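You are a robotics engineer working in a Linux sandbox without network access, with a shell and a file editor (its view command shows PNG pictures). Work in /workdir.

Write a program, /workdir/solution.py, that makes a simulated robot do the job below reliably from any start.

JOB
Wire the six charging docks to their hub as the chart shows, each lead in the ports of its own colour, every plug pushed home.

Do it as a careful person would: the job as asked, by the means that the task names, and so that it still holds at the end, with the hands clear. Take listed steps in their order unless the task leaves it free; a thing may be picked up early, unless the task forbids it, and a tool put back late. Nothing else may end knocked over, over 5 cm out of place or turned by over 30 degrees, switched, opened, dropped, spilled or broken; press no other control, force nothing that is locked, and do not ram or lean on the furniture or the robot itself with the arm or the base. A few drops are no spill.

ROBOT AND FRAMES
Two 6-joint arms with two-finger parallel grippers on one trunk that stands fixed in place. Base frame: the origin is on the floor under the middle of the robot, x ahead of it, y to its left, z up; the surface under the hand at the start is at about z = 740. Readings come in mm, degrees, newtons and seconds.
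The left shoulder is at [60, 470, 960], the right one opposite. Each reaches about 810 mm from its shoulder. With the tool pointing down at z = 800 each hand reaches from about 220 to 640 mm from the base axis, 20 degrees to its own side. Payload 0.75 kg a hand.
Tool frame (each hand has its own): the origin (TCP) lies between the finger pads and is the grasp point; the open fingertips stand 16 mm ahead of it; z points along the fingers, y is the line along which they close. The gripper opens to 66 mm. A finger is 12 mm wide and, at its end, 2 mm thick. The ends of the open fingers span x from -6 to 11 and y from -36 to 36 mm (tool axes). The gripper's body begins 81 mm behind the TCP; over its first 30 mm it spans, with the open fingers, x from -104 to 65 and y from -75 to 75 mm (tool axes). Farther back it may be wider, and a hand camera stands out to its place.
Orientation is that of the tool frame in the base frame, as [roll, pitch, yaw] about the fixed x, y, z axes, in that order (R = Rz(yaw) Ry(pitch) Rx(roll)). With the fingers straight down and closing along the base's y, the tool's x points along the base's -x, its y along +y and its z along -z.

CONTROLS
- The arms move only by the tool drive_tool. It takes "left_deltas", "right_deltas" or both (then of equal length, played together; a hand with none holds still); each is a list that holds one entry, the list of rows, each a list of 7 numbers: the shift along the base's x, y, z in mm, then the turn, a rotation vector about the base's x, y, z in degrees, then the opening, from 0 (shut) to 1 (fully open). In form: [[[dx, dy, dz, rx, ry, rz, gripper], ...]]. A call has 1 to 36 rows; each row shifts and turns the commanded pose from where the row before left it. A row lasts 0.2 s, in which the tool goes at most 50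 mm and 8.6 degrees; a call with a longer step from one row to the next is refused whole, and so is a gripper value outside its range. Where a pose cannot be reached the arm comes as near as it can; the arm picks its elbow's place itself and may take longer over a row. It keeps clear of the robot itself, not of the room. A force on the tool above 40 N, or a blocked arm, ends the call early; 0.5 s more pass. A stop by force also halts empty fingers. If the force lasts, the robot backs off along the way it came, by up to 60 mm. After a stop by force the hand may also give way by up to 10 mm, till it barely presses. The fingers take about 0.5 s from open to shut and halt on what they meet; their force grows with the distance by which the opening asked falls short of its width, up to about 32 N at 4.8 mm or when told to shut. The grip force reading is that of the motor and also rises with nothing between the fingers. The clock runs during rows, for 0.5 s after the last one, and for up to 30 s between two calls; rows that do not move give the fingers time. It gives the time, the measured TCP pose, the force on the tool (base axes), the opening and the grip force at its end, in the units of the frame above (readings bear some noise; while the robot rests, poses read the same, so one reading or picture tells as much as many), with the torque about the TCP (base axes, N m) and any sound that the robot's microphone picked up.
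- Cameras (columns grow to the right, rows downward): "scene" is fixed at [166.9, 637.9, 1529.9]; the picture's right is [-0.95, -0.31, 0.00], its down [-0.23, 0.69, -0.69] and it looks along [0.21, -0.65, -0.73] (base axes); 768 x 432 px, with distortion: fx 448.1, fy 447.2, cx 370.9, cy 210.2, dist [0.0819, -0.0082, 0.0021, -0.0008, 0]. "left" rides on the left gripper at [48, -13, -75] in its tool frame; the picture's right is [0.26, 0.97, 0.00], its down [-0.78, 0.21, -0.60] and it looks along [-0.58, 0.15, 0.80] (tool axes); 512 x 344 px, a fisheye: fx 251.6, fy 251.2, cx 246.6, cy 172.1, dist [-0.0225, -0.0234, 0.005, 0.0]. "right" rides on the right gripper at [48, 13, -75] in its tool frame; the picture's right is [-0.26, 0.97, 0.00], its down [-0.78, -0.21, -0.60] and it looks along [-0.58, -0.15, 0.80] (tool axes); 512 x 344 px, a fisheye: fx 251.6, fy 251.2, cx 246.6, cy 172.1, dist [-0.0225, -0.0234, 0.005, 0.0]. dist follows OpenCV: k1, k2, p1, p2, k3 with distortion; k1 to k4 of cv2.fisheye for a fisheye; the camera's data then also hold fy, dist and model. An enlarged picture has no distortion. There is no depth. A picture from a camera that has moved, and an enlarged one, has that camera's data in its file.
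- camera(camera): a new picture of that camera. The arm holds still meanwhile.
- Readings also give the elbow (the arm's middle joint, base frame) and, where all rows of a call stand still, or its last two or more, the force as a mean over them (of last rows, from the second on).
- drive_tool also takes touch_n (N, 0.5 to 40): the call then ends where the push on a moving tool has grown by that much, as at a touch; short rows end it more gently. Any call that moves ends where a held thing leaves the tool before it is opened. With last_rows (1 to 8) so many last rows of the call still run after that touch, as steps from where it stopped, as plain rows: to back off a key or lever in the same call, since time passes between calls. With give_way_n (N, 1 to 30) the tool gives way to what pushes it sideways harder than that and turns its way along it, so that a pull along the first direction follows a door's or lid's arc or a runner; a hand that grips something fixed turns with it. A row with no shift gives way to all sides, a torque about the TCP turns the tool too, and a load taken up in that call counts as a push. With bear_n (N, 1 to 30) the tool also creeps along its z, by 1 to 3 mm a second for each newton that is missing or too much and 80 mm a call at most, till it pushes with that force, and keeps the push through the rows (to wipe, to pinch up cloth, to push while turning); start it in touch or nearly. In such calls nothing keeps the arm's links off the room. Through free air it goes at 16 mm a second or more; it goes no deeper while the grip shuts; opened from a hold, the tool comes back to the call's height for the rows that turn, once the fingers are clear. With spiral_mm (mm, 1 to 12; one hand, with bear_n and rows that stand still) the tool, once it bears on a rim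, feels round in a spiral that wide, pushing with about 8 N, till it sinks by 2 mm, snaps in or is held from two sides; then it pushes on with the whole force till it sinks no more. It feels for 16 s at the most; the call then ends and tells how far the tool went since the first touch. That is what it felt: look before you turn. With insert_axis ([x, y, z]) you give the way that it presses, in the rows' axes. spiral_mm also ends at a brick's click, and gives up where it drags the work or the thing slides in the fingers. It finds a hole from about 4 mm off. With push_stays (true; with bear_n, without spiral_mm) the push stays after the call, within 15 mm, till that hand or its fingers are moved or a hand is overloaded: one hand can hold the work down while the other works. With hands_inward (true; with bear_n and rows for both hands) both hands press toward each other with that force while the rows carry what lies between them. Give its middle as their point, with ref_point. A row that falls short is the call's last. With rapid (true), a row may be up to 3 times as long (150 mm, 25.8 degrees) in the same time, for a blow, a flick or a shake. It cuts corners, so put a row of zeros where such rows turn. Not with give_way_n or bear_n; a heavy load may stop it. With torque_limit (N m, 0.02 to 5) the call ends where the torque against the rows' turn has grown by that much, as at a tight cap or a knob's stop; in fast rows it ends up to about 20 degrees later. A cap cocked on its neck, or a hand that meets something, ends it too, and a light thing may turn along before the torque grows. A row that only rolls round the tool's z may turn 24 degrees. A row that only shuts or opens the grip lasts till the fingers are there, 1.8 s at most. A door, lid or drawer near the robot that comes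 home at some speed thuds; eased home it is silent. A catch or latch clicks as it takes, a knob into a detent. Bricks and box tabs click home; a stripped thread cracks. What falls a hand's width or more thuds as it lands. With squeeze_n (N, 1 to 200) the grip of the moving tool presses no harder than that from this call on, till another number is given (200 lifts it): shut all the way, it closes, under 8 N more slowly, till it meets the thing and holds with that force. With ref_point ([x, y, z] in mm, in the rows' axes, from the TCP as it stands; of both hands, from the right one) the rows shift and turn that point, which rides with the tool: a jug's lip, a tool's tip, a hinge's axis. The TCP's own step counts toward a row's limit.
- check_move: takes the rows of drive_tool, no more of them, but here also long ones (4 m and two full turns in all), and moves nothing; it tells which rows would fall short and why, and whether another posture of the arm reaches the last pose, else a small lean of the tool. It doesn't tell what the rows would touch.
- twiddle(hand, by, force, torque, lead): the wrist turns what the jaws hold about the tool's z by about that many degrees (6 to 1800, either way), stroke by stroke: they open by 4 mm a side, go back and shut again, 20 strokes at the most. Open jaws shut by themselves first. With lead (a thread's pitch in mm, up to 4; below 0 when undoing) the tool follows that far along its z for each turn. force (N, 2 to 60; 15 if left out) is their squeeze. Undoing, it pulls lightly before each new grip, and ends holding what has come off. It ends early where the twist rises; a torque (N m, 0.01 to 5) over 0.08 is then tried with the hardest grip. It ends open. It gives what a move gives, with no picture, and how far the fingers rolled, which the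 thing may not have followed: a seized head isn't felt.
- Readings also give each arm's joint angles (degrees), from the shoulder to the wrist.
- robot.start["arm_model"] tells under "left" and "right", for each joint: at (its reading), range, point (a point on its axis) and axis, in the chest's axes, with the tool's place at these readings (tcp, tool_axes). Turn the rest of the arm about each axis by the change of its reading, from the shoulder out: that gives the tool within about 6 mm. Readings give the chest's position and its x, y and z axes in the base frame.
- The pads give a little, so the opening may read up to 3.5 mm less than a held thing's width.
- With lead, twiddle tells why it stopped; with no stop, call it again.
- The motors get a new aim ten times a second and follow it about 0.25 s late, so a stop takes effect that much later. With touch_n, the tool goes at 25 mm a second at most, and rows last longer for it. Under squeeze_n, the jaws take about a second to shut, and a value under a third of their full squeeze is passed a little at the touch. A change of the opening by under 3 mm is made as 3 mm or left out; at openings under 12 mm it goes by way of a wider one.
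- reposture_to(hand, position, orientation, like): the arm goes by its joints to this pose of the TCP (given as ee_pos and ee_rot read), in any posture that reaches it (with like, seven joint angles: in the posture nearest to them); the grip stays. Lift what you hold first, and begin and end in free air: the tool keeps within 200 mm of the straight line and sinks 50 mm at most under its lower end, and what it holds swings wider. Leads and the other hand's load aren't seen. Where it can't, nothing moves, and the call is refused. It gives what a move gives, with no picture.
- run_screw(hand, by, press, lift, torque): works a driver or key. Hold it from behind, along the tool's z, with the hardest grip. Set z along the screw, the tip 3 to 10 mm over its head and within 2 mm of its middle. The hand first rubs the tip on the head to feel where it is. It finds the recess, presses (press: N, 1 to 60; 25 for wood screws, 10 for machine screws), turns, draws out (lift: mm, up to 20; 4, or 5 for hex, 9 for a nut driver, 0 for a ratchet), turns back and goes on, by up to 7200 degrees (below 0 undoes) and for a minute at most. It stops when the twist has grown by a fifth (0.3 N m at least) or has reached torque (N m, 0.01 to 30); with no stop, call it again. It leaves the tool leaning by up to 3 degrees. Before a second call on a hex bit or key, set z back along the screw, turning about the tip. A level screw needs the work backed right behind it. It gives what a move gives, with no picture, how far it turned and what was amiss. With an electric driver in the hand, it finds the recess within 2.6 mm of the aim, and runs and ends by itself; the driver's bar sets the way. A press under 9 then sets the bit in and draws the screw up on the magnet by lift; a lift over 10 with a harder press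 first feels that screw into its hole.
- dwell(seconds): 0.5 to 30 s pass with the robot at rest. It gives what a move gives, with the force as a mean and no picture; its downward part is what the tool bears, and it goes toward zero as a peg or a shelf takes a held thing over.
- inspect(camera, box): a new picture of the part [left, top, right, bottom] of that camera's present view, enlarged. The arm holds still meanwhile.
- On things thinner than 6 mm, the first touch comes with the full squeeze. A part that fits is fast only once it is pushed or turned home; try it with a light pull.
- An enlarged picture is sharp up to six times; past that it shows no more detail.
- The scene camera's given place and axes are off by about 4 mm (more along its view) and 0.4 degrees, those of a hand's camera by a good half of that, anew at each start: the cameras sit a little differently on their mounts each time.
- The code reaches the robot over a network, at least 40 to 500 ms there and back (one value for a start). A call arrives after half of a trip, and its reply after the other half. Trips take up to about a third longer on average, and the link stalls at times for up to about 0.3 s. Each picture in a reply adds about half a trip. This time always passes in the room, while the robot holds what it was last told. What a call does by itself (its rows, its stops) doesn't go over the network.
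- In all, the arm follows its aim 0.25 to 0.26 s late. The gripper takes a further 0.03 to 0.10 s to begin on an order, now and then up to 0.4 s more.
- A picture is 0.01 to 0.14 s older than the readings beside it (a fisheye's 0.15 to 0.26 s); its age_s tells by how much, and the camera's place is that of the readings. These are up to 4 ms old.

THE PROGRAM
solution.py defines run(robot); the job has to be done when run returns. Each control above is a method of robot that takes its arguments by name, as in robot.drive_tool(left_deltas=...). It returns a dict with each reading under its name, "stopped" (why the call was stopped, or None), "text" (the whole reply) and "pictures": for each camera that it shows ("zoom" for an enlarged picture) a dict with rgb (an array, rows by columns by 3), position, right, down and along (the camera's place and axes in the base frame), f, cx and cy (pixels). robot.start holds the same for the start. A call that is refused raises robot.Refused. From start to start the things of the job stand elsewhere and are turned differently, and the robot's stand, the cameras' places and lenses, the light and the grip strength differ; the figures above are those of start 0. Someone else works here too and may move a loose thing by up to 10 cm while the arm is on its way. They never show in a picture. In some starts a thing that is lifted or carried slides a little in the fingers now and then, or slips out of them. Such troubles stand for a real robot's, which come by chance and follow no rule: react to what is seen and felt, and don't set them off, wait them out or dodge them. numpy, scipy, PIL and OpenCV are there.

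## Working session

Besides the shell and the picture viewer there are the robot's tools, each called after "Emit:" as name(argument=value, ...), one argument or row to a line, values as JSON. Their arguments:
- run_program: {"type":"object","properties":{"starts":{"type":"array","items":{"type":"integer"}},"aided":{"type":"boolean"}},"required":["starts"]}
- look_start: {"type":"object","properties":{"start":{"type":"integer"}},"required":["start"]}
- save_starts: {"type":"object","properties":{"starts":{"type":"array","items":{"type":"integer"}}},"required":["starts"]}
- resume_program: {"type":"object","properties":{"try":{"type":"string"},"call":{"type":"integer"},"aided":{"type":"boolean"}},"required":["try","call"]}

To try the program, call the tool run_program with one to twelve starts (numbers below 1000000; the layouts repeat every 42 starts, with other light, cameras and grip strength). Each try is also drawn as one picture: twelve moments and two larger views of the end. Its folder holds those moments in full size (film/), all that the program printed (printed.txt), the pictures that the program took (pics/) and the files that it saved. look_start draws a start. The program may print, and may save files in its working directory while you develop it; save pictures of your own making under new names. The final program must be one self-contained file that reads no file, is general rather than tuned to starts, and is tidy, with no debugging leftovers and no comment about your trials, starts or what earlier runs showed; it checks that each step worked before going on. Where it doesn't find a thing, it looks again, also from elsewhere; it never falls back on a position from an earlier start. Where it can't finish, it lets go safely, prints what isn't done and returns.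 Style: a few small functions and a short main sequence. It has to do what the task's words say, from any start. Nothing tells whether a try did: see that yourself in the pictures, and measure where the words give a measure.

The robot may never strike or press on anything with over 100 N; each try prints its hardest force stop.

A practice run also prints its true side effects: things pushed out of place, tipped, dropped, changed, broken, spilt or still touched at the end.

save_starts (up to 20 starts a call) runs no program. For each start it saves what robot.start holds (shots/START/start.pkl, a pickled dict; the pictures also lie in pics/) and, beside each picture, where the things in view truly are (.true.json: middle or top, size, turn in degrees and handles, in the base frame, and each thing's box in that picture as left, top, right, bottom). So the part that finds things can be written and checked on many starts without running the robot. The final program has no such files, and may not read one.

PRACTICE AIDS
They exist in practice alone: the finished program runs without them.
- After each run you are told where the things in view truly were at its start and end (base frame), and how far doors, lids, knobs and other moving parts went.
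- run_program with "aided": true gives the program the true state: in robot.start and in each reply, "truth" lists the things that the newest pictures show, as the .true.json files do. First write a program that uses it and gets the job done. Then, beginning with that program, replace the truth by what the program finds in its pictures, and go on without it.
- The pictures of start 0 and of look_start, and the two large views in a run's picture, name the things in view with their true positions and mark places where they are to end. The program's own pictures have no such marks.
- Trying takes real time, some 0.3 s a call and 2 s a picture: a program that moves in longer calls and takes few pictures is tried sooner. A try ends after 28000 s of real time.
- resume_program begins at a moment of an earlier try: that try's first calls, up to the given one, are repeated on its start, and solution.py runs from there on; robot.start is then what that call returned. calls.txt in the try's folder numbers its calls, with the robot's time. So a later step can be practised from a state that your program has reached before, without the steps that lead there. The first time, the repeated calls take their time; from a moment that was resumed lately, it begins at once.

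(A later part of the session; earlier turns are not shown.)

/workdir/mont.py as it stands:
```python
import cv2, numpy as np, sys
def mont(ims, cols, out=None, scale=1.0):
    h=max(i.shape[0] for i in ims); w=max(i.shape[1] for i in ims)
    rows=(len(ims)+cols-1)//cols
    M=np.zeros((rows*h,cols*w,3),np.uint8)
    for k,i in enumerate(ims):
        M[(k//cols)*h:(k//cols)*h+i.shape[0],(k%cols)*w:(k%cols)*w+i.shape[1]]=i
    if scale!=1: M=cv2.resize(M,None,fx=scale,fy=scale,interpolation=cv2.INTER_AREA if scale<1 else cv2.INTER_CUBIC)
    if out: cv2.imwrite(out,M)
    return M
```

```bash
cd /workdir; cat > tr.py <<'E'
import json,glob,pickle,numpy as np
def truth(i):
    T={}
    for c in ('scene','left','right'):
        for t in json.load(open(f'shots/{i}/pics/000_{c}.true.json'))['things']:
            T.setdefault(t['name'],t)
    return T
E
python3 -c "
from tr import *
names=set()
for i in range(40):
    T=truth(i); names|=set(T)
    s=f'{i:2d} '
    for c in ('blue','red','yellow','green','orange','purple'):
        for k in ('flat','round'):
            t=T.get(f'{k} {c} plug')
            s+= ('%3d,%4d,%4d|'%(t['centre'][0],t['centre'][1],t['yaw']) if t else '      -      |')
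    print(s)
print(names)
"
```

```text
 0 431,  30, 179|472, 364,  -9|450, -40, 175|483, 298,  -6|314, -70,-180|314, 269,   0|450,-212,  12|520,-544,-168|      -      |      -      |354,-251,  19|465,-572,-161|
 1 315, -79,-179|309, 260,   1|425,-179, 179|430, 160,  -1|239, -25,-178|229, 314,   2|355, -81,   0|356,-420,-180|      -      |      -      |230,-208,   7|271,-545,-173|
 2 332,-120, 177|351, 219,  -3|456,-150,-179|450, 189,   1|459,  -6,-166|374, 323,  14|445,-262,   4|466,-601,-176|      -      |      -      |263,-188,   9|315,-523,-171|
 3 358, -37, 177|377, 301,  -3|410, -26,-180|409, 314,   0|318,  -1,-171|267, 335,   9|458,-107,  -2|443,-446, 178|      -      |      -      |261, -15,   5|291,-353,-175|
 4 375, 116,-179|367, 455,   1|451,  51,-173|411, 387,   7|262, -22, 174|300, 315,  -6|425, -66,   1|431,-405,-179|      -      |      -      |316,-153,   8|363,-489,-172|
 5 334,  22,-176|309, 360,   4|397,  -2, 177|412, 337,  -3|325, -74, 165|414, 253, -15|381,-145,   5|411,-483,-175|      -      |      -      |261,-230,  25|377,-551,-164|
 6 365,  82, 175|393, 420,  -5|345, -21, 174|383, 316,  -6|295, -32, 175|322, 306,  -5|431,-189,  18|535,-512,-162|      -      |      -      |276,-111,  -2|263,-450, 178|
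 7 362,   9, 176|386, 347,  -4|435,  -3, 180|437, 336,   0|316,  27,-176|293, 365,   4|463,-203,  22|588,-518,-158|      -      |      -      |316,-147,   2|325,-486,-178|
 8 359,-116,-178|349, 223,   2|457,-196, 177|477, 143,  -3|277,-119, 179|283, 220,  -1|440,-271,  -3|422,-610, 177|      -      |      -      |301,-303,   2|313,-642,-178|
 9 363, -28, 161|473, 293, -19|433, -38,-179|429, 302,   1|275,-133,-178|260, 206,   2|438,-116,  -1|429,-456, 179|      -      |      -      |313,-119,  -1|305,-459, 179|
10 210,-209, 180|211, 130,   0|379,-129,-163|281, 196,  17|324,-110,-166|239, 218,  14|420,-215,  -9|368,-551, 171|      -      |      -      |274,-190,  -5|245,-528, 175|
11 358, 154, 150|472, 470, -16|455,  68,-168|386, 398,  11|267,  42, 170|329, 376, -10|405, -64,  12|476,-396,-168|      -      |      -      |296,-137,   7|338,-474,-173|
12 330, -15, 180|331, 324,   0|367,  -9, 172|416, 326,  -8|403, 100,-163|300, 425,  17|374,-155,   5|400,-493,-175|      -      |      -      |239,-121,   3|256,-460,-177|
13 374, -20,-175|346, 318,   5|422, -86, 172|472, 250,  -8|290,  12,-180|290, 351,   0|476,-130,  -4|453,-469, 176|      -      |      -      |295,-160,  -5|268,-499, 175|
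14 357, -73,-180|355, 267,   0|432, -17, 175|458, 321,  -5|260, -17, 171|313, 318,  -9|427, -92,  -2|412,-432,-180|      -      |      -      |272,-180,   2|281,-519,-178|
15 317, -28,-177|292, 310,  -1|395,   7, 179|404, 346,  -1|267, -27, 172|335, 306,  -6|389,-193,  -7|348,-530, 173|      -      |      -      |212,-105,   0|213,-444,-180|
16 460,  32,-173|420, 368,   7|467,-104,-172|422, 232,   8|274, -27, 170|334, 307, -10|404, -82,   0|402,-421, 180|      -      |      -      |358, -70, -14|276,-399, 165|
17 504,   8, 178|514, 347,  -2|462,  64, 162|567, 387, -18|321,  -5, 174|354, 332,  -6|511,-181,  15|598,-509,-165|      -      |      -      |363, -87,  -9|311,-422, 171|
18 207,-208, 179|213, 131,  -1|327,-117, 174|360, 221,  -6|260, -47,-178|246, 292,   2|370,-154,  -4|345,-493, 176|      -      |      -      |415,-295, -11|349,-628, 169|
19 520,  66, 179|528, 405,  -1|498, -46,-171|445, 289,   9|330, -57,-180|328, 282,   0|509,-223,  22|638,-537,-158|      -      |      -      |436, -84,   0|437,-423,-180|
20 336, -76,-180|335, 264,   0|459, -32,-170|398, 302,  10|260, -48, 178|274, 291,  -2|442,-101,   0|441,-440, 180|      -      |      -      |320,-205,  -8|274,-541, 172|
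21 365, -67, 178|378, 272,  -2|459, -26, 178|471, 313,  -2|326, -27,-169|261, 306,  11|443,-233,  18|549,-556,-162|      -      |      -      |417,-107, -16|327,-426, 153|
22 380, -59,-173|340, 278,   7|449, -85,-178|439, 254,   2|324, -21,-170|263, 313,  10|434,-208,   8|488,-539,-170|      -      |      -      |313,-158,  -9|258,-493, 171|
23 457,   8,-168|373, 336,  14|402,  -8, 171|483, 323, -13|294, -81,-174|257, 256,   6|418,-150,   3|433,-489,-177|      -      |      -      |281,-181,   5|307,-519,-175|
24 335, -21, 178|349, 317,  -2|309,-120, 161|421, 201, -19|251, -56, 177|268, 283,  -3|374,-176,   9|427,-511,-171|      -      |      -      |234,-254,   0|232,-593, 180|
25 465,  73, 173|507, 410,  -7|465, -98,-179|458, 241,   1|314,  51, 169|382, 383, -12|391, -25,   8|436,-361,-172|      -      |      -      |315,-187,  11|380,-520,-169|
26 374, -44, 167|452, 286, -11|470, -29,-172|406, 304,  11|292,  65, 159|411, 383, -21|439,-212,   6|474,-550,-174|      -      |      -      |401,-128, -14|318,-456, 166|
27 380,  45,-178|368, 385,   2|462, -12,-176|435, 327,   4|274,  51, 177|292, 390,  -3|411, -53,  -1|403,-392, 179|      -      |      -      |310,-170, -74|407,-491, -66|
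28 380, -23,-179|374, 316,   1|429,  10, 178|444, 348,  -3|289,  99, 165|374, 427, -15|443, -96,   7|484,-433,-173|      -      |      -      |257,-120,   2|266,-459,-178|
29 334, -40, 174|371, 297,  -6|431,-116, 179|435, 223,  -1|294,-129,-178|284, 210,   2|411,-251,  12|482,-582,-168|      -      |      -      |314,-242,  18|407,-568,-167|
30 368, -70, 177|388, 269,  -3|407, -20, 170|468, 314, -10|322, -43, 179|330, 296,  -1|416,-123,   1|420,-462,-179|      -      |      -      |297,-258,  21|418,-575,-159|
31 385,-140,-180|383, 199,   0|442,-184, 172|487, 153,  -8|335,-158,-175|306, 180,   5|495,-198,   2|509,-537,-178|      -      |      -      |323,-313,   6|364,-655,-174|
32 471,  62,-166|390, 391,  14|407, -40, 178|421, 299,  -2|366, -61, 178|381, 278,  -3|457,-157,  -8|408,-493, 172|      -      |      -      |289,-190,  -4|264,-528, 176|
33 402,-114, 177|417, 225,  -3|516, -34, 163|618, 289, -17|316, -57, 177|335, 282,  -3|451,-215,   8|478,-552,-176|      -      |      -      |349,-150,  -4|323,-488, 176|
34 352, -39, 176|375, 300,  -4|476, -67,-175|448, 271,   5|321,  54, 172|369, 389,  -8|407, -77,   2|421,-416,-178|      -      |      -      |303,-187,  -8|258,-523, 172|
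35 371, -46,-176|345, 292,   4|418, -50, 171|472, 285,  -9|325, -49, 170|383, 285, -10|423,-141,  -4|400,-480, 176|      -      |      -      |269, -67,  10|329,-401,-170|
36 338, -73, 179|343, 266,  -1|417,   2, 162|523, 325, -18|286, -57,-178|273, 282,   2|415,-142,  -1|411,-481, 179|      -      |      -      |314,-233,   7|353,-570,-173|
37 410, -87, 179|417, 252,  -1|456, -49, 165|546, 278, -15|338,-119, 177|356, 220,  -3|494,-154,   5|523,-492,-175|      -      |      -      |357,-189,  -5|329,-527, 175|
38 461, -46, 178|471, 293,  -2|427,  88, 162|530, 411, -18|360, -11,-175|333, 327,   5|421,-108,   3|437,-447,-177|      -      |      -      |401, -34, -16|306,-359, 164|
39 408,  27,-178|394, 366,   2|377, -58, 179|385, 281,  -2|278, -45, 180|280, 294,   0|420, -83,  -5|388,-420, 175|      -      |      -      |331, -67, -18|230,-392, 161|
{'round red plug', 'blue lead', 'flat red plug', 'round purple plug', 'orange lead', 'yellow lead', 'purple lead', 'round blue plug', 'flat purple plug', 'flat green plug', 'red lead', 'round yellow plug', 'flat yellow plug', 'round green plug', 'flat blue plug', 'green lead'}
```

```bash
cd /workdir
cat > solution.py <<'E'
import numpy as np, pickle, cv2
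from scipy.spatial.transform import Rotation as Rot
def R_of(r,h): return Rot.from_euler('xyz', r[h+'_ee_rot'], degrees=True).as_matrix()
DOWN=np.diag([-1.,1,-1])
def ori(yaw,tilt): return Rot.from_euler('z',yaw,degrees=True).as_matrix()@Rot.from_euler('y',-tilt,degrees=True).as_matrix()@DOWN
def run(robot):
    r=robot.start
    cmd={h:(np.array(r[h+'_ee_pos']),R_of(r,h)) for h in('left','right')}
    log=[]
    def go(h,p,R,g=1.0,**k):
        p0,R0=cmd[h]; d=np.array(p)-p0; rv=Rot.from_matrix(R@R0.T).as_rotvec(degrees=True)
        n=int(max(np.linalg.norm(d)/40,np.linalg.norm(rv)/8))+1
        r=robot.drive_tool(**{h+'_deltas':[[[*(d/n),*(rv/n),g]]*n]},**k)
        cmd[h]=(np.array(p,float),R)
        print(h,'cmd',p,'got',r[h+'_ee_pos'],r[h+'_ee_rot'],r[h+'_ft_force'],r['stopped'],r['t'],list(r['pictures']))
        return r
    def pic(h,box=None):
        r=robot.camera(camera=h) if box is None else robot.inspect(camera=h,box=box)
        log.append(r); print(r['text'][:600]); return r
    r=go('left',[300,250,1000],ori(0,0)); print(r['text']); print(r.keys())
    go('right',[420,-90,830],ori(0,20))
    pic('right'); pic('right',[128,86,384,258]); pic('right',[200,120,328,206])
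    go('right',[420,-280,830],ori(0,20))
    pic('right'); pic('right',[128,86,384,258])
    go('right',[350,-251,800],ori(0,0))
    pic('right'); pic('right',[128,0,384,172])
    go('left',[430,150,830],ori(0,20))
    pic('left'); pic('left',[128,86,384,258])
    go('left',[314,269,800],ori(0,0))
    pic('left'); pic('left',[128,0,384,172])
    pic('scene'); pic('scene',[160,60,420,340])
    pickle.dump(log,open('log.pkl','wb'))
E
```

```text
(no output)
```

Emit:
run_program(
  starts=[0],
  aided=true,
)

```text
start 0: the program ran to its end; ended at 12 s after 19 calls; force stops 0; side effects: none; picture: runs/004_start0/film.png
truly, at the start (base frame, mm): blue lead middle [448.0, 197.0, 744.0]; flat blue plug middle [431.0, 30.0, 746.0], turned 179.0 degrees; round blue plug middle [472.0, 364.0, 746.0], turned -9.0 degrees; yellow lead middle [314.0, 100.0, 742.0]; flat yellow plug middle [314.0, -70.0, 746.0], turned -180.0 degrees; round yellow plug middle [314.0, 269.0, 746.0], turned 0.0 degrees; red lead middle [468.0, 130.0, 744.0]; flat red plug middle [450.0, -40.0, 746.0], turned 175.0 degrees; round red plug middle [483.0, 298.0, 746.0], turned -6.0 degrees; green lead middle [470.0, -379.0, 742.0]; flat green plug middle [450.0, -212.0, 746.0], turned 12.0 degrees; round green plug middle [520.0, -544.0, 746.0], turned -168.0 degrees; purple lead middle [409.0, -411.0, 742.0]; flat purple plug middle [354.0, -251.0, 746.0], turned 19.0 degrees; round purple plug middle [465.0, -572.0, 746.0], turned -161.0 degrees; orange lead middle [450.0, -276.0, 743.0]
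truly, at the end (base frame, mm): blue lead middle [448.0, 197.0, 744.0]; flat blue plug middle [431.0, 30.0, 746.0], turned 179.0 degrees; round blue plug middle [472.0, 364.0, 746.0], turned -9.0 degrees; yellow lead middle [314.0, 100.0, 742.0]; flat yellow plug middle [314.0, -70.0, 746.0], turned -180.0 degrees; round yellow plug middle [314.0, 269.0, 746.0], turned 0.0 degrees; red lead middle [468.0, 130.0, 744.0]; flat red plug middle [450.0, -40.0, 746.0], turned 175.0 degrees; round red plug middle [483.0, 298.0, 746.0], turned -6.0 degrees; green lead middle [470.0, -379.0, 742.0]; flat green plug middle [450.0, -212.0, 746.0], turned 12.0 degrees; round green plug middle [520.0, -544.0, 746.0], turned -168.0 degrees; purple lead middle [409.0, -411.0, 742.0]; flat purple plug middle [354.0, -251.0, 746.0], turned 19.0 degrees; round purple plug middle [465.0, -572.0, 746.0], turned -161.0 degrees; orange lead middle [450.0, -276.0, 743.0]
left cmd [300, 250, 1000] got [299.6, 248.2, 1000.5] [179.6, -0.7, -179.9] [4.2, -3.6, 1.1] None 1.6 []
t: 1.6
left_ee_pos: [299.6, 248.2, 1000.5]
left_ee_rot: [179.6, -0.7, -179.9]
left_ft_force: [4.2, -3.6, 1.1]
left_torque: [0.13, 0.11, 0.0]
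left_grip_width: 66.1
left_grasp_force: 0.1
left_joint angles: [42.6, -4.5, 0.0, 106.7, 0.2, 78.6, 42.6]
left_elbow: [87.0, 446.0, 1264.1]
right_ee_pos: [356.4, -218.9, 1053.6]
right_ee_rot: [-179.5, -0.5, -179.9]
right_ft_force: [0.5, -0.1, 0.1]
right_torque: [-0.02, -0.02, 0.0]
right_grip_width: 66.1
right_grasp_force: 0.1
right_joint angles: [40.3, 6.0, 0.0, 83.7, 0.0, 90.9, 40.1]
right_elbow: [129.1, -410.7, 1252.0]
left joints allow a turn about the tool's z of: [210.0, -130.0]
chest position: [0.1, -0.2, 960.3]
chest axes: [[1.0, 0.0, 0.0], [0.0, 1.0, 0.0], [0.0, 0.0, 1.0]]
dict_keys(['stopped', 'text', 't', 'left_ee_pos', 'left_ee_rot', 'left_ft_force', 'left_torque', 'left_grip_width', 'left_grasp_force', 'left_joint angles', 'left_elbow', 'right_ee_pos', 'right_ee_rot', 'right_ft_force', 'right_torque', 'right_grip_width', 'right_grasp_force', 'right_joint angles', 'right_elbow', "left joints allow a turn about the tool's z of", 'chest position', 'chest axes', 'truth', 'pictures'])
right cmd [420, -90, 830] got [415.7, -96.1, 830.2] [-179.7, 19.8, -179.7] [-3.9, -5.4, 0.4] None 3.6 []
taken
1.71 times; it has an f, cx and cy of its own
3.82 times; it has an f, cx and cy of its own
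right cmd [420, -280, 830] got [415.5, -281.4, 822.9] [-179.4, 19.0, -179.4] [4.9, 3.1, -2.5] None 5.8 []
taken
1.71 times; it has an f, cx and cy of its own
right cmd [350, -251, 800] got [347.3, -255.2, 804.7] [179.6, 0.9, 179.6] [-4.2, -2.5, 1.0] None 7.3 []
taken
1.41 times; it has an f, cx and cy of its own
left cmd [430, 150, 830] got [424.5, 156.7, 834.1] [-179.8, 19.4, -179.9] [-3.8, 4.0, 0.9] None 9.4 []
taken
1.71 times; it has an f, cx and cy of its own
left cmd [314, 269, 800] got [310.1, 270.7, 800.0] [179.8, -0.6, 179.6] [4.3, -4.2, -3.1] None 11.3 []
taken
1.41 times; it has an f, cx and cy of its own
taken
1.56 times; it has an f, cx and cy of its own
```

```bash
cd /workdir; ls runs/004_start0 runs/004_start0/pics; cat runs/004_start0/calls.txt | cut -c1-150; cat runs/004_start0/pics/*zoom*.json | head -c 600; python3 -c "
from mont import *
import glob
fs=sorted(glob.glob('runs/004_start0/pics/*.png')); print(fs)
ims=[cv2.imread(f) for f in fs if '000_' not in f]; print([i.shape for i in ims])
mont(ims[:6],3,'v/a.png'); mont(ims[6:],3,'v/b.png')
"
```

```text
runs/004_start0:
calls.txt
film
film.png
log.pkl
pics
printed.txt
solution.py

runs/004_start0/pics:
000_left.json
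000_left.png
000_right.json
000_right.png
000_scene.json
000_scene.png
003_right.json
003_right.png
004_zoom.json
004_zoom.png
005_zoom.json
005_zoom.png
008_right.json
008_right.png
009_zoom.json
009_zoom.png
011_right.json
011_right.png
012_zoom.json
012_zoom.png
014_left.json
014_left.png
015_zoom.json
015_zoom.png
018_left.json
018_left.png
019_zoom.json
019_zoom.png
020_scene.json
020_scene.png
021_zoom.json
021_zoom.png
1 1.6 s drive_tool
2 3.6 s drive_tool
3 3.7 s camera
4 3.9 s inspect
5 4.1 s inspect
6 5.8 s drive_tool
7 5.8 s camera
8 6.0 s inspect
9 7.3 s drive_tool
10 7.4 s camera
11 7.6 s inspect
12 9.4 s drive_tool
13 9.5 s camera
14 9.7 s inspect
15 11.3 s drive_tool
16 11.5 s camera
17 11.6 s inspect
18 11.8 s camera
19 11.9 s inspect
{"position": [345.5, -82.5, 883.3], "right": [0.2353, 0.9686, 0.081], "down": [0.5265, -0.1971, 0.827], "along": [0.8169, -0.1521, -0.5564], "f": 430.5, "cx": 232.5, "cy": 256.1, "age_s": 0.218}{"position": [346.0, -82.3, 883.1], "right": [0.2352, 0.9684, 0.082], "down": [0.526, -0.1978, 0.8272], "along": [0.8173, -0.1514, -0.5559], "f": 960.8, "cx": 183.0, "cy": 293.3, "age_s": 0.218}{"position": [345.5, -269.3, 877.4], "right": [0.2354, 0.9691, 0.0737], "down": [0.5398, -0.1934, 0.8193], "along": [0.8082, -0.1531, -0.5687], "f": 430.5, "cx": 232.5, "cy": 256.1, "age_s": 0.215}{"position": [2['runs/004_start0/pics/000_left.png', 'runs/004_start0/pics/000_right.png', 'runs/004_start0/pics/000_scene.png', 'runs/004_start0/pics/003_right.png', 'runs/004_start0/pics/004_zoom.png', 'runs/004_start0/pics/005_zoom.png', 'runs/004_start0/pics/008_right.png', 'runs/004_start0/pics/009_zoom.png', 'runs/004_start0/pics/011_right.png', 'runs/004_start0/pics/012_zoom.png', 'runs/004_start0/pics/014_left.png', 'runs/004_start0/pics/015_zoom.png',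 'runs/004_start0/pics/018_left.png', 'runs/004_start0/pics/019_zoom.png', 'runs/004_start0/pics/020_scene.png', 'runs/004_start0/pics/021_zoom.png']
[(344, 512, 3), (512, 512, 3), (512, 512, 3), (344, 512, 3), (512, 512, 3), (344, 512, 3), (512, 512, 3), (344, 512, 3), (512, 512, 3), (344, 512, 3), (512, 512, 3), (432, 768, 3), (435, 768, 3)]
```

View /workdir/v/a.png

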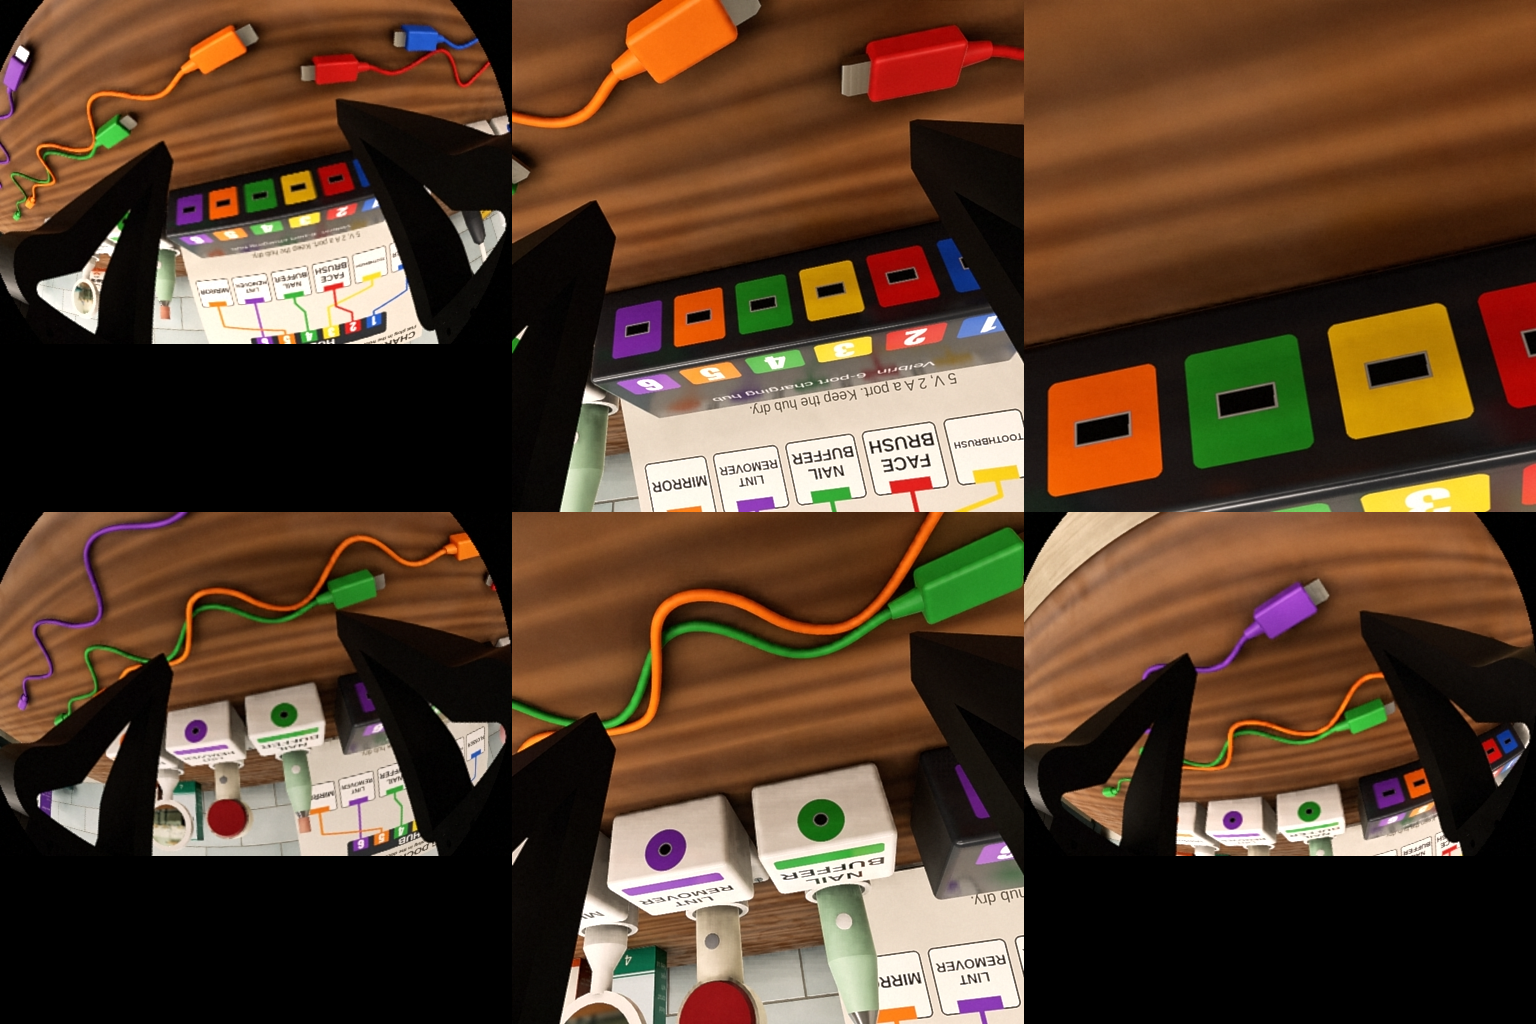

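View /workdir/v/b.png

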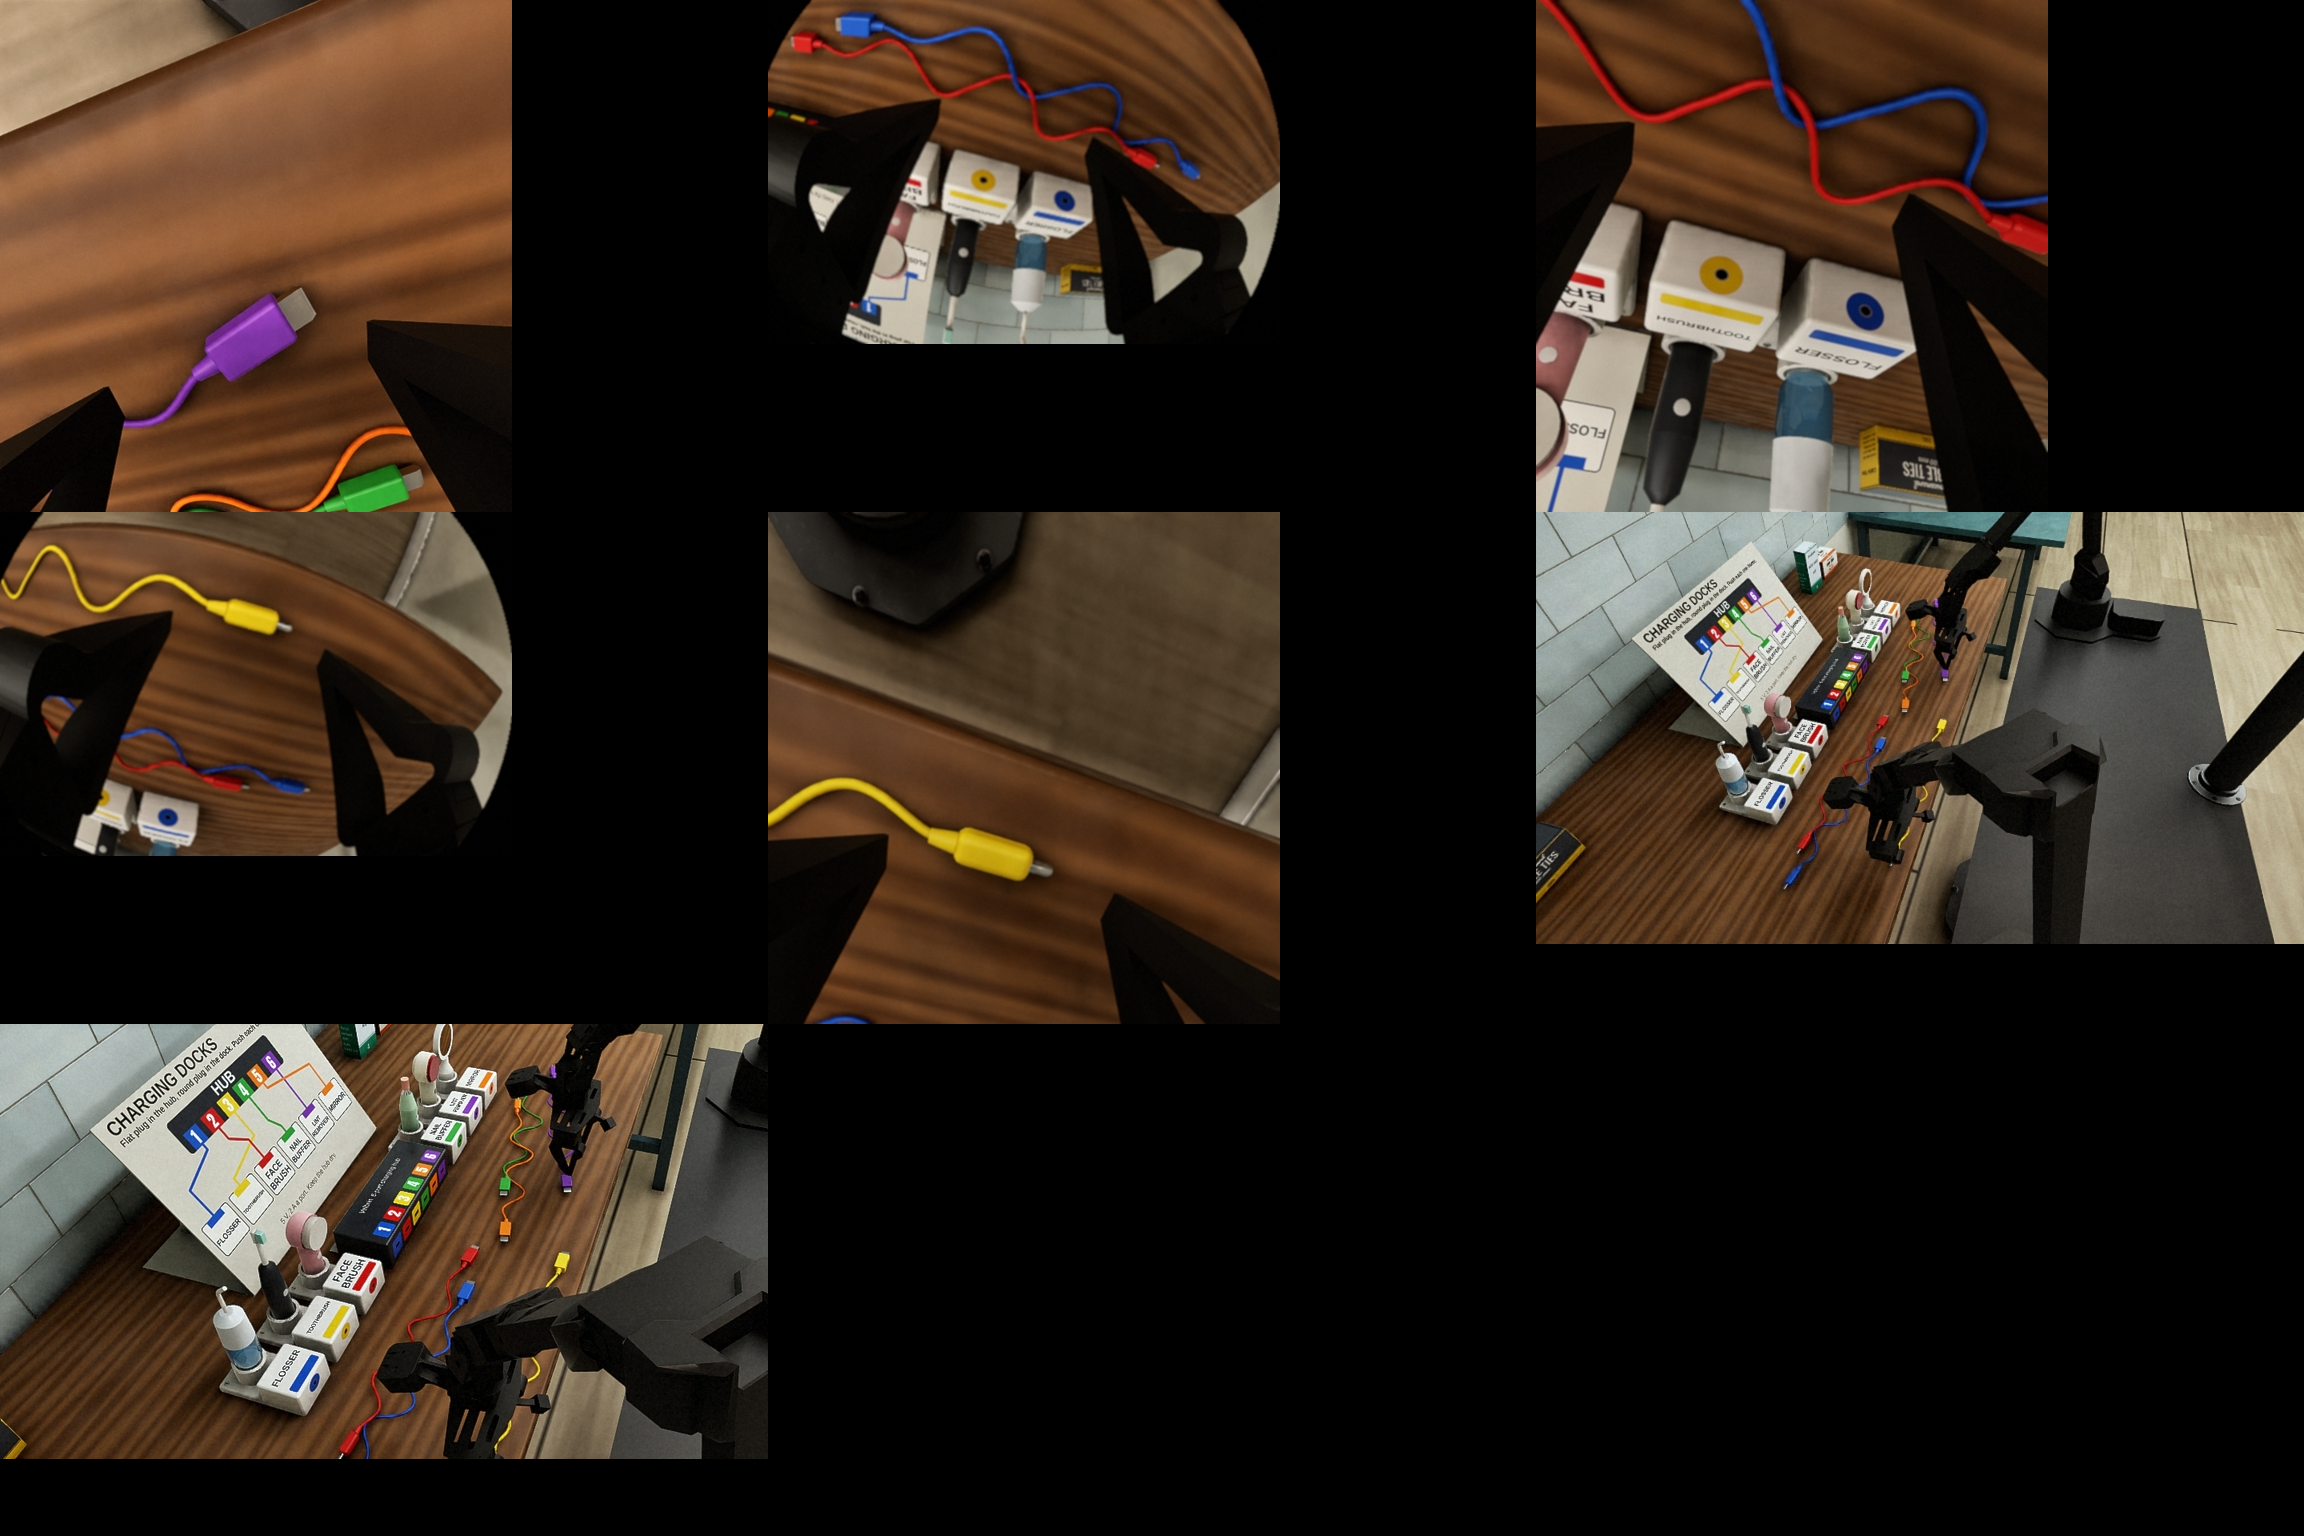

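```bash
cd /workdir
cat > xlib.py <<'E'
import numpy as np, pickle, cv2
from scipy.spatial.transform import Rotation as Rot
np.set_printoptions(precision=2,suppress=True,linewidth=160)
def R_of(r,h): return Rot.from_euler('xyz', r[h+'_ee_rot'], degrees=True).as_matrix()
DOWN=np.diag([-1.,1,-1])
def ori(yaw,tilt): return Rot.from_euler('z',yaw,degrees=True).as_matrix()@Rot.from_euler('y',-tilt,degrees=True).as_matrix()@DOWN
def project(pic,P):
    P=np.asarray(P,float); X=(P.reshape(-1,3)-pic['position'])@np.array([pic['right'],pic['down'],pic['along']]).T
    K=np.array([[pic['f'],0,pic['cx']],[0,pic.get('fy',pic['f']),pic['cy']],[0,0,1.]])
    if pic.get('model')=='fisheye': u=cv2.fisheye.projectPoints(X[None],np.zeros(3),np.zeros(3),K,np.array(pic['dist'],float))[0]
    else: u=cv2.projectPoints(X,np.zeros(3),np.zeros(3),K,np.array(pic.get('dist',[0]*5),float))[0]
    return u.reshape(P.shape[:-1]+(2,))
def rays(pic,uv):
    uv=np.asarray(uv,float); K=np.array([[pic['f'],0,pic['cx']],[0,pic.get('fy',pic['f']),pic['cy']],[0,0,1.]])
    if pic.get('model')=='fisheye': n=cv2.fisheye.undistortPoints(uv.reshape(-1,1,2),K,np.array(pic['dist'],float))
    else: n=cv2.undistortPoints(uv.reshape(-1,1,2),K,np.array(pic.get('dist',[0]*5),float))
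    d=np.c_[n.reshape(-1,2),np.ones(len(n))]@np.array([pic['right'],pic['down'],pic['along']])
    return d/np.linalg.norm(d,axis=1)[:,None]
def on_z(pic,uv,z):
    d=rays(pic,uv); return pic['position']+d*((z-pic['position'][2])/d[:,2])[:,None]
def ortho(pic,o,u,v,w,h,s):
    a,b=np.meshgrid(np.arange(int(w*s))/s,np.arange(int(h*s))/s)
    m=project(pic,np.array(o)+a[...,None]*np.array(u)+b[...,None]*np.array(v)).astype(np.float32)
    return cv2.remap(pic['rgb'],m[...,0],m[...,1],cv2.INTER_CUBIC)
class X:
    def __init__(s,robot):
        s.robot=robot; r=s.r=robot.start; s.log=[]
        s.cmd={h:(np.array(r[h+'_ee_pos']),R_of(r,h)) for h in('left','right')}; s.g={'left':1.,'right':1.}
    def go(s,h,p,R=None,g=None,step=40,still=0,**k):
        p0,R0=s.cmd[h]; R=R0 if R is None else R; g=s.g[h] if g is None else g; s.g[h]=g
        d=np.array(p)-p0; rv=Rot.from_matrix(R@R0.T).as_rotvec(degrees=True)
        n=int(max(np.linalg.norm(d)/step,np.linalg.norm(rv)/8))+1
        r=s.r=s.robot.drive_tool(**{h+'_deltas':[[[*(d/n),*(rv/n),g]]*n+[[0]*6+[g]]*still]},**k)
        s.cmd[h]=(np.array(p,float),R); s.show(h); return r
    def show(s,h):
        r=s.r; p,R=s.cmd[h]
        print(h[0],'t',r['t'],'cmd',p,'err',r[h+'_ee_pos']-p,Rot.from_matrix(R_of(r,h)@R.T).as_rotvec(degrees=True),'F',r[h+'_ft_force'],'q',r[h+'_joint angles'],'w',r[h+'_grip_width'],r['stopped'] or '')
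    def dwell(s,h,t): s.r=s.robot.dwell(seconds=t); s.show(h)
    def pic(s,h,box=None,tag=''):
        r=s.robot.camera(camera=h) if box is None else s.robot.inspect(camera=h,box=[float(b) for b in box])
        p=list(r['pictures'].values())[0]; s.log.append(dict(tag=tag,cam=h,pic=p,r=s.r,keys=list(r),truth=r.get('truth'))); return p
    def save(s): pickle.dump(s.log,open('log.pkl','wb'))
E
cat > e.py <<'E'
def run(robot):
    x=X(robot); S=robot.start['pictures']['scene']
    x.go('left',[250,420,1000],ori(0,0)); x.go('right',[250,-560,1000],ori(0,0))
    x.pic('scene')
    for P,w in (([500,-90,760],64),([500,110,780],80),([500,-300,780],80)):
        u=project(S,P); x.pic('scene',[u[0]-w,u[1]-w*.56,u[0]+w,u[1]+w*.56])
    h='right'; p=np.array([400.,-100,800])
    x.go(h,[350,-200,900],ori(0,25)); x.go(h,p,ori(0,25))
    for t in (.5,.5,1,2,4,8): x.dwell(h,t)
    for ax in range(3):
        for sg in (1,-1):
            for k in range(6):
                p=p+np.eye(3)[ax]*2*sg; x.go(h,p)
        print()
    x.save()
E
cat xlib.py e.py > solution.py
```

```text
(no output)
```

Emit:
run_program(
  starts=[1],
)

```text
start 1: the program ran to its end; ended at 63 s after 50 calls; force stops 0; side effects: none; picture: runs/005_start1/film.png
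truly, at the start (base frame, mm): blue lead middle [312.0, 91.0, 742.0]; flat blue plug middle [315.0, -79.0, 746.0], turned -179.0 degrees; round blue plug middle [309.0, 260.0, 746.0], turned 1.0 degrees; yellow lead middle [234.0, 145.0, 742.0]; flat yellow plug middle [239.0, -25.0, 746.0], turned -178.0 degrees; round yellow plug middle [229.0, 314.0, 746.0], turned 2.0 degrees; red lead middle [428.0, -9.0, 742.0]; flat red plug middle [425.0, -179.0, 746.0], turned 179.0 degrees; round red plug middle [430.0, 160.0, 746.0], turned -1.0 degrees; green lead middle [355.0, -250.0, 742.0]; flat green plug middle [355.0, -81.0, 746.0], turned 0.0 degrees; round green plug middle [356.0, -420.0, 746.0], turned -180.0 degrees; purple lead middle [250.0, -376.0, 742.0]; flat purple plug middle [230.0, -208.0, 746.0], turned 7.0 degrees; round purple plug middle [271.0, -545.0, 746.0], turned -173.0 degrees; orange lead middle [400.0, -236.0, 742.0]
truly, at the end (base frame, mm): blue lead middle [312.0, 91.0, 742.0]; flat blue plug middle [315.0, -79.0, 746.0], turned -179.0 degrees; round blue plug middle [309.0, 260.0, 746.0], turned 1.0 degrees; yellow lead middle [234.0, 145.0, 742.0]; flat yellow plug middle [239.0, -25.0, 746.0], turned -178.0 degrees; round yellow plug middle [229.0, 314.0, 746.0], turned 2.0 degrees; red lead middle [428.0, -9.0, 742.0]; flat red plug middle [425.0, -179.0, 746.0], turned 179.0 degrees; round red plug middle [430.0, 160.0, 746.0], turned -1.0 degrees; green lead middle [355.0, -250.0, 742.0]; flat green plug middle [355.0, -81.0, 746.0], turned 0.0 degrees; purple lead middle [250.0, -376.0, 742.0]; flat purple plug middle [230.0, -208.0, 746.0], turned 7.0 degrees; orange lead middle [400.0, -236.0, 742.0]; flat orange plug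 middle [389.0, -67.0, 746.0], turned 4.0 degrees; round orange plug middle [411.0, -405.0, 746.0], turned -176.0 degrees
w 65.9 
r t 48.6 cmd [400. -92. 800.] err [-3.  -2.   0.1] [ 0.09 -0.3   0.24] F [2.3, 2.3, 0.7] q [56.1, 35.0, 0.0, 94.6, -32.8, 40.4, 79.3] w 65.9 
r t 49.5 cmd [400. -94. 800.] err [-3.5 -2.4 -2.2] [-0.09 -0.1   0.36] F [0.9, 3.6, 0.2] q [56.0, 35.0, 0.0, 95.1, -33.0, 40.1, 79.3] w 65.9 
r t 50.4 cmd [400. -96. 800.] err [-3.1 -3.  -3.7] [-0.27 -0.    0.27] F [2.5, 4.3, -0.9] q [55.8, 35.0, 0.0, 95.4, -33.0, 40.0, 79.3] w 65.9 
r t 51.3 cmd [400. -98. 800.] err [-3.9 -3.6 -6. ] [-0.54  0.1   0.35] F [2.0, 3.8, -0.7] q [55.7, 35.0, 0.0, 95.9, -33.2, 39.7, 79.3] w 65.9 
r t 52.2 cmd [ 400. -100.  800.] err [-4.3 -3.4 -7.4] [-0.73  0.3   0.36] F [3.1, 5.1, -1.1] q [55.6, 35.0, 0.0, 96.3, -33.3, 39.5, 79.4] w 65.9 

r t 53.1 cmd [ 400. -100.  802.] err [ -4.6  -4.7 -10.1] [-0.82  0.29  0.32] F [3.1, 5.1, -2.1] q [55.6, 34.9, 0.0, 96.5, -33.3, 39.5, 79.4] w 65.9 
r t 54.0 cmd [ 400. -100.  804.] err [ -4.7  -4.9 -12.1] [-0.82  0.39  0.42] F [2.2, 4.2, -2.5] q [55.6, 34.9, 0.0, 96.5, -33.3, 39.5, 79.3] w 65.9 
r t 54.9 cmd [ 400. -100.  806.] err [ -5.4  -5.4 -14.5] [-1.09  0.59  0.4 ] F [3.6, 5.0, -3.6] q [55.6, 34.9, 0.0, 96.5, -33.1, 39.7, 79.0] w 65.9 
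r t 55.8 cmd [ 400. -100.  808.] err [ -6.   -6.1 -16.7] [-1.28  0.69  0.42] F [3.7, 3.9, -4.6] q [55.5, 34.9, 0.0, 96.6, -32.9, 40.0, 78.7] w 65.9 
r t 56.7 cmd [ 400. -100.  810.] err [ -6.   -6.6 -16.4] [-1.28  0.69  0.42] F [2.7, 3.1, -4.0] q [55.5, 34.6, 0.0, 96.6, -32.7, 40.2, 78.6] w 65.9 
r t 57.6 cmd [ 400. -100.  812.] err [ -5.8  -6.5 -16.7] [-1.28  0.69  0.42] F [2.4, 3.4, -4.2] q [55.5, 34.4, 0.0, 96.6, -32.6, 40.4, 78.3] w 65.9 
r t 58.5 cmd [ 400. -100.  810.] err [ -5.8  -6.5 -14.4] [-1.28  0.69  0.42] F [1.6, 2.6, -2.3] q [55.5, 34.3, 0.0, 96.6, -32.6, 40.4, 78.3] w 65.9 
r t 59.4 cmd [ 400. -100.  808.] err [ -5.6  -6.5 -12.2] [-1.28  0.69  0.32] F [3.5, 3.7, -1.4] q [55.5, 34.3, 0.0, 96.6, -32.6, 40.4, 78.4] w 65.9 
r t 60.3 cmd [ 400. -100.  806.] err [-5.4 -5.9 -9.7] [-1.    0.49  0.34] F [2.6, 3.7, -1.9] q [55.5, 34.3, 0.0, 96.6, -32.8, 40.2, 78.6] w 65.9 
r t 61.1 cmd [ 400. -100.  804.] err [-5.1 -5.5 -7.5] [-0.91  0.39  0.28] F [0.5, 0.3, -0.9] q [55.5, 34.3, 0.0, 96.6, -32.9, 40.1, 78.8] w 65.9 
r t 62.0 cmd [ 400. -100.  802.] err [-4.5 -4.6 -5.2] [-0.64  0.2   0.31] F [1.1, 1.1, 0.4] q [55.5, 34.2, 0.0, 96.6, -33.1, 39.7, 79.1] w 65.9 
r t 62.9 cmd [ 400. -100.  800.] err [-4.  -4.1 -3. ] [-0.45  0.1   0.29] F [0.2, 1.5, 0.1] q [55.5, 34.2, 0.0, 96.6, -33.3, 39.5, 79.3] w 65.9
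```

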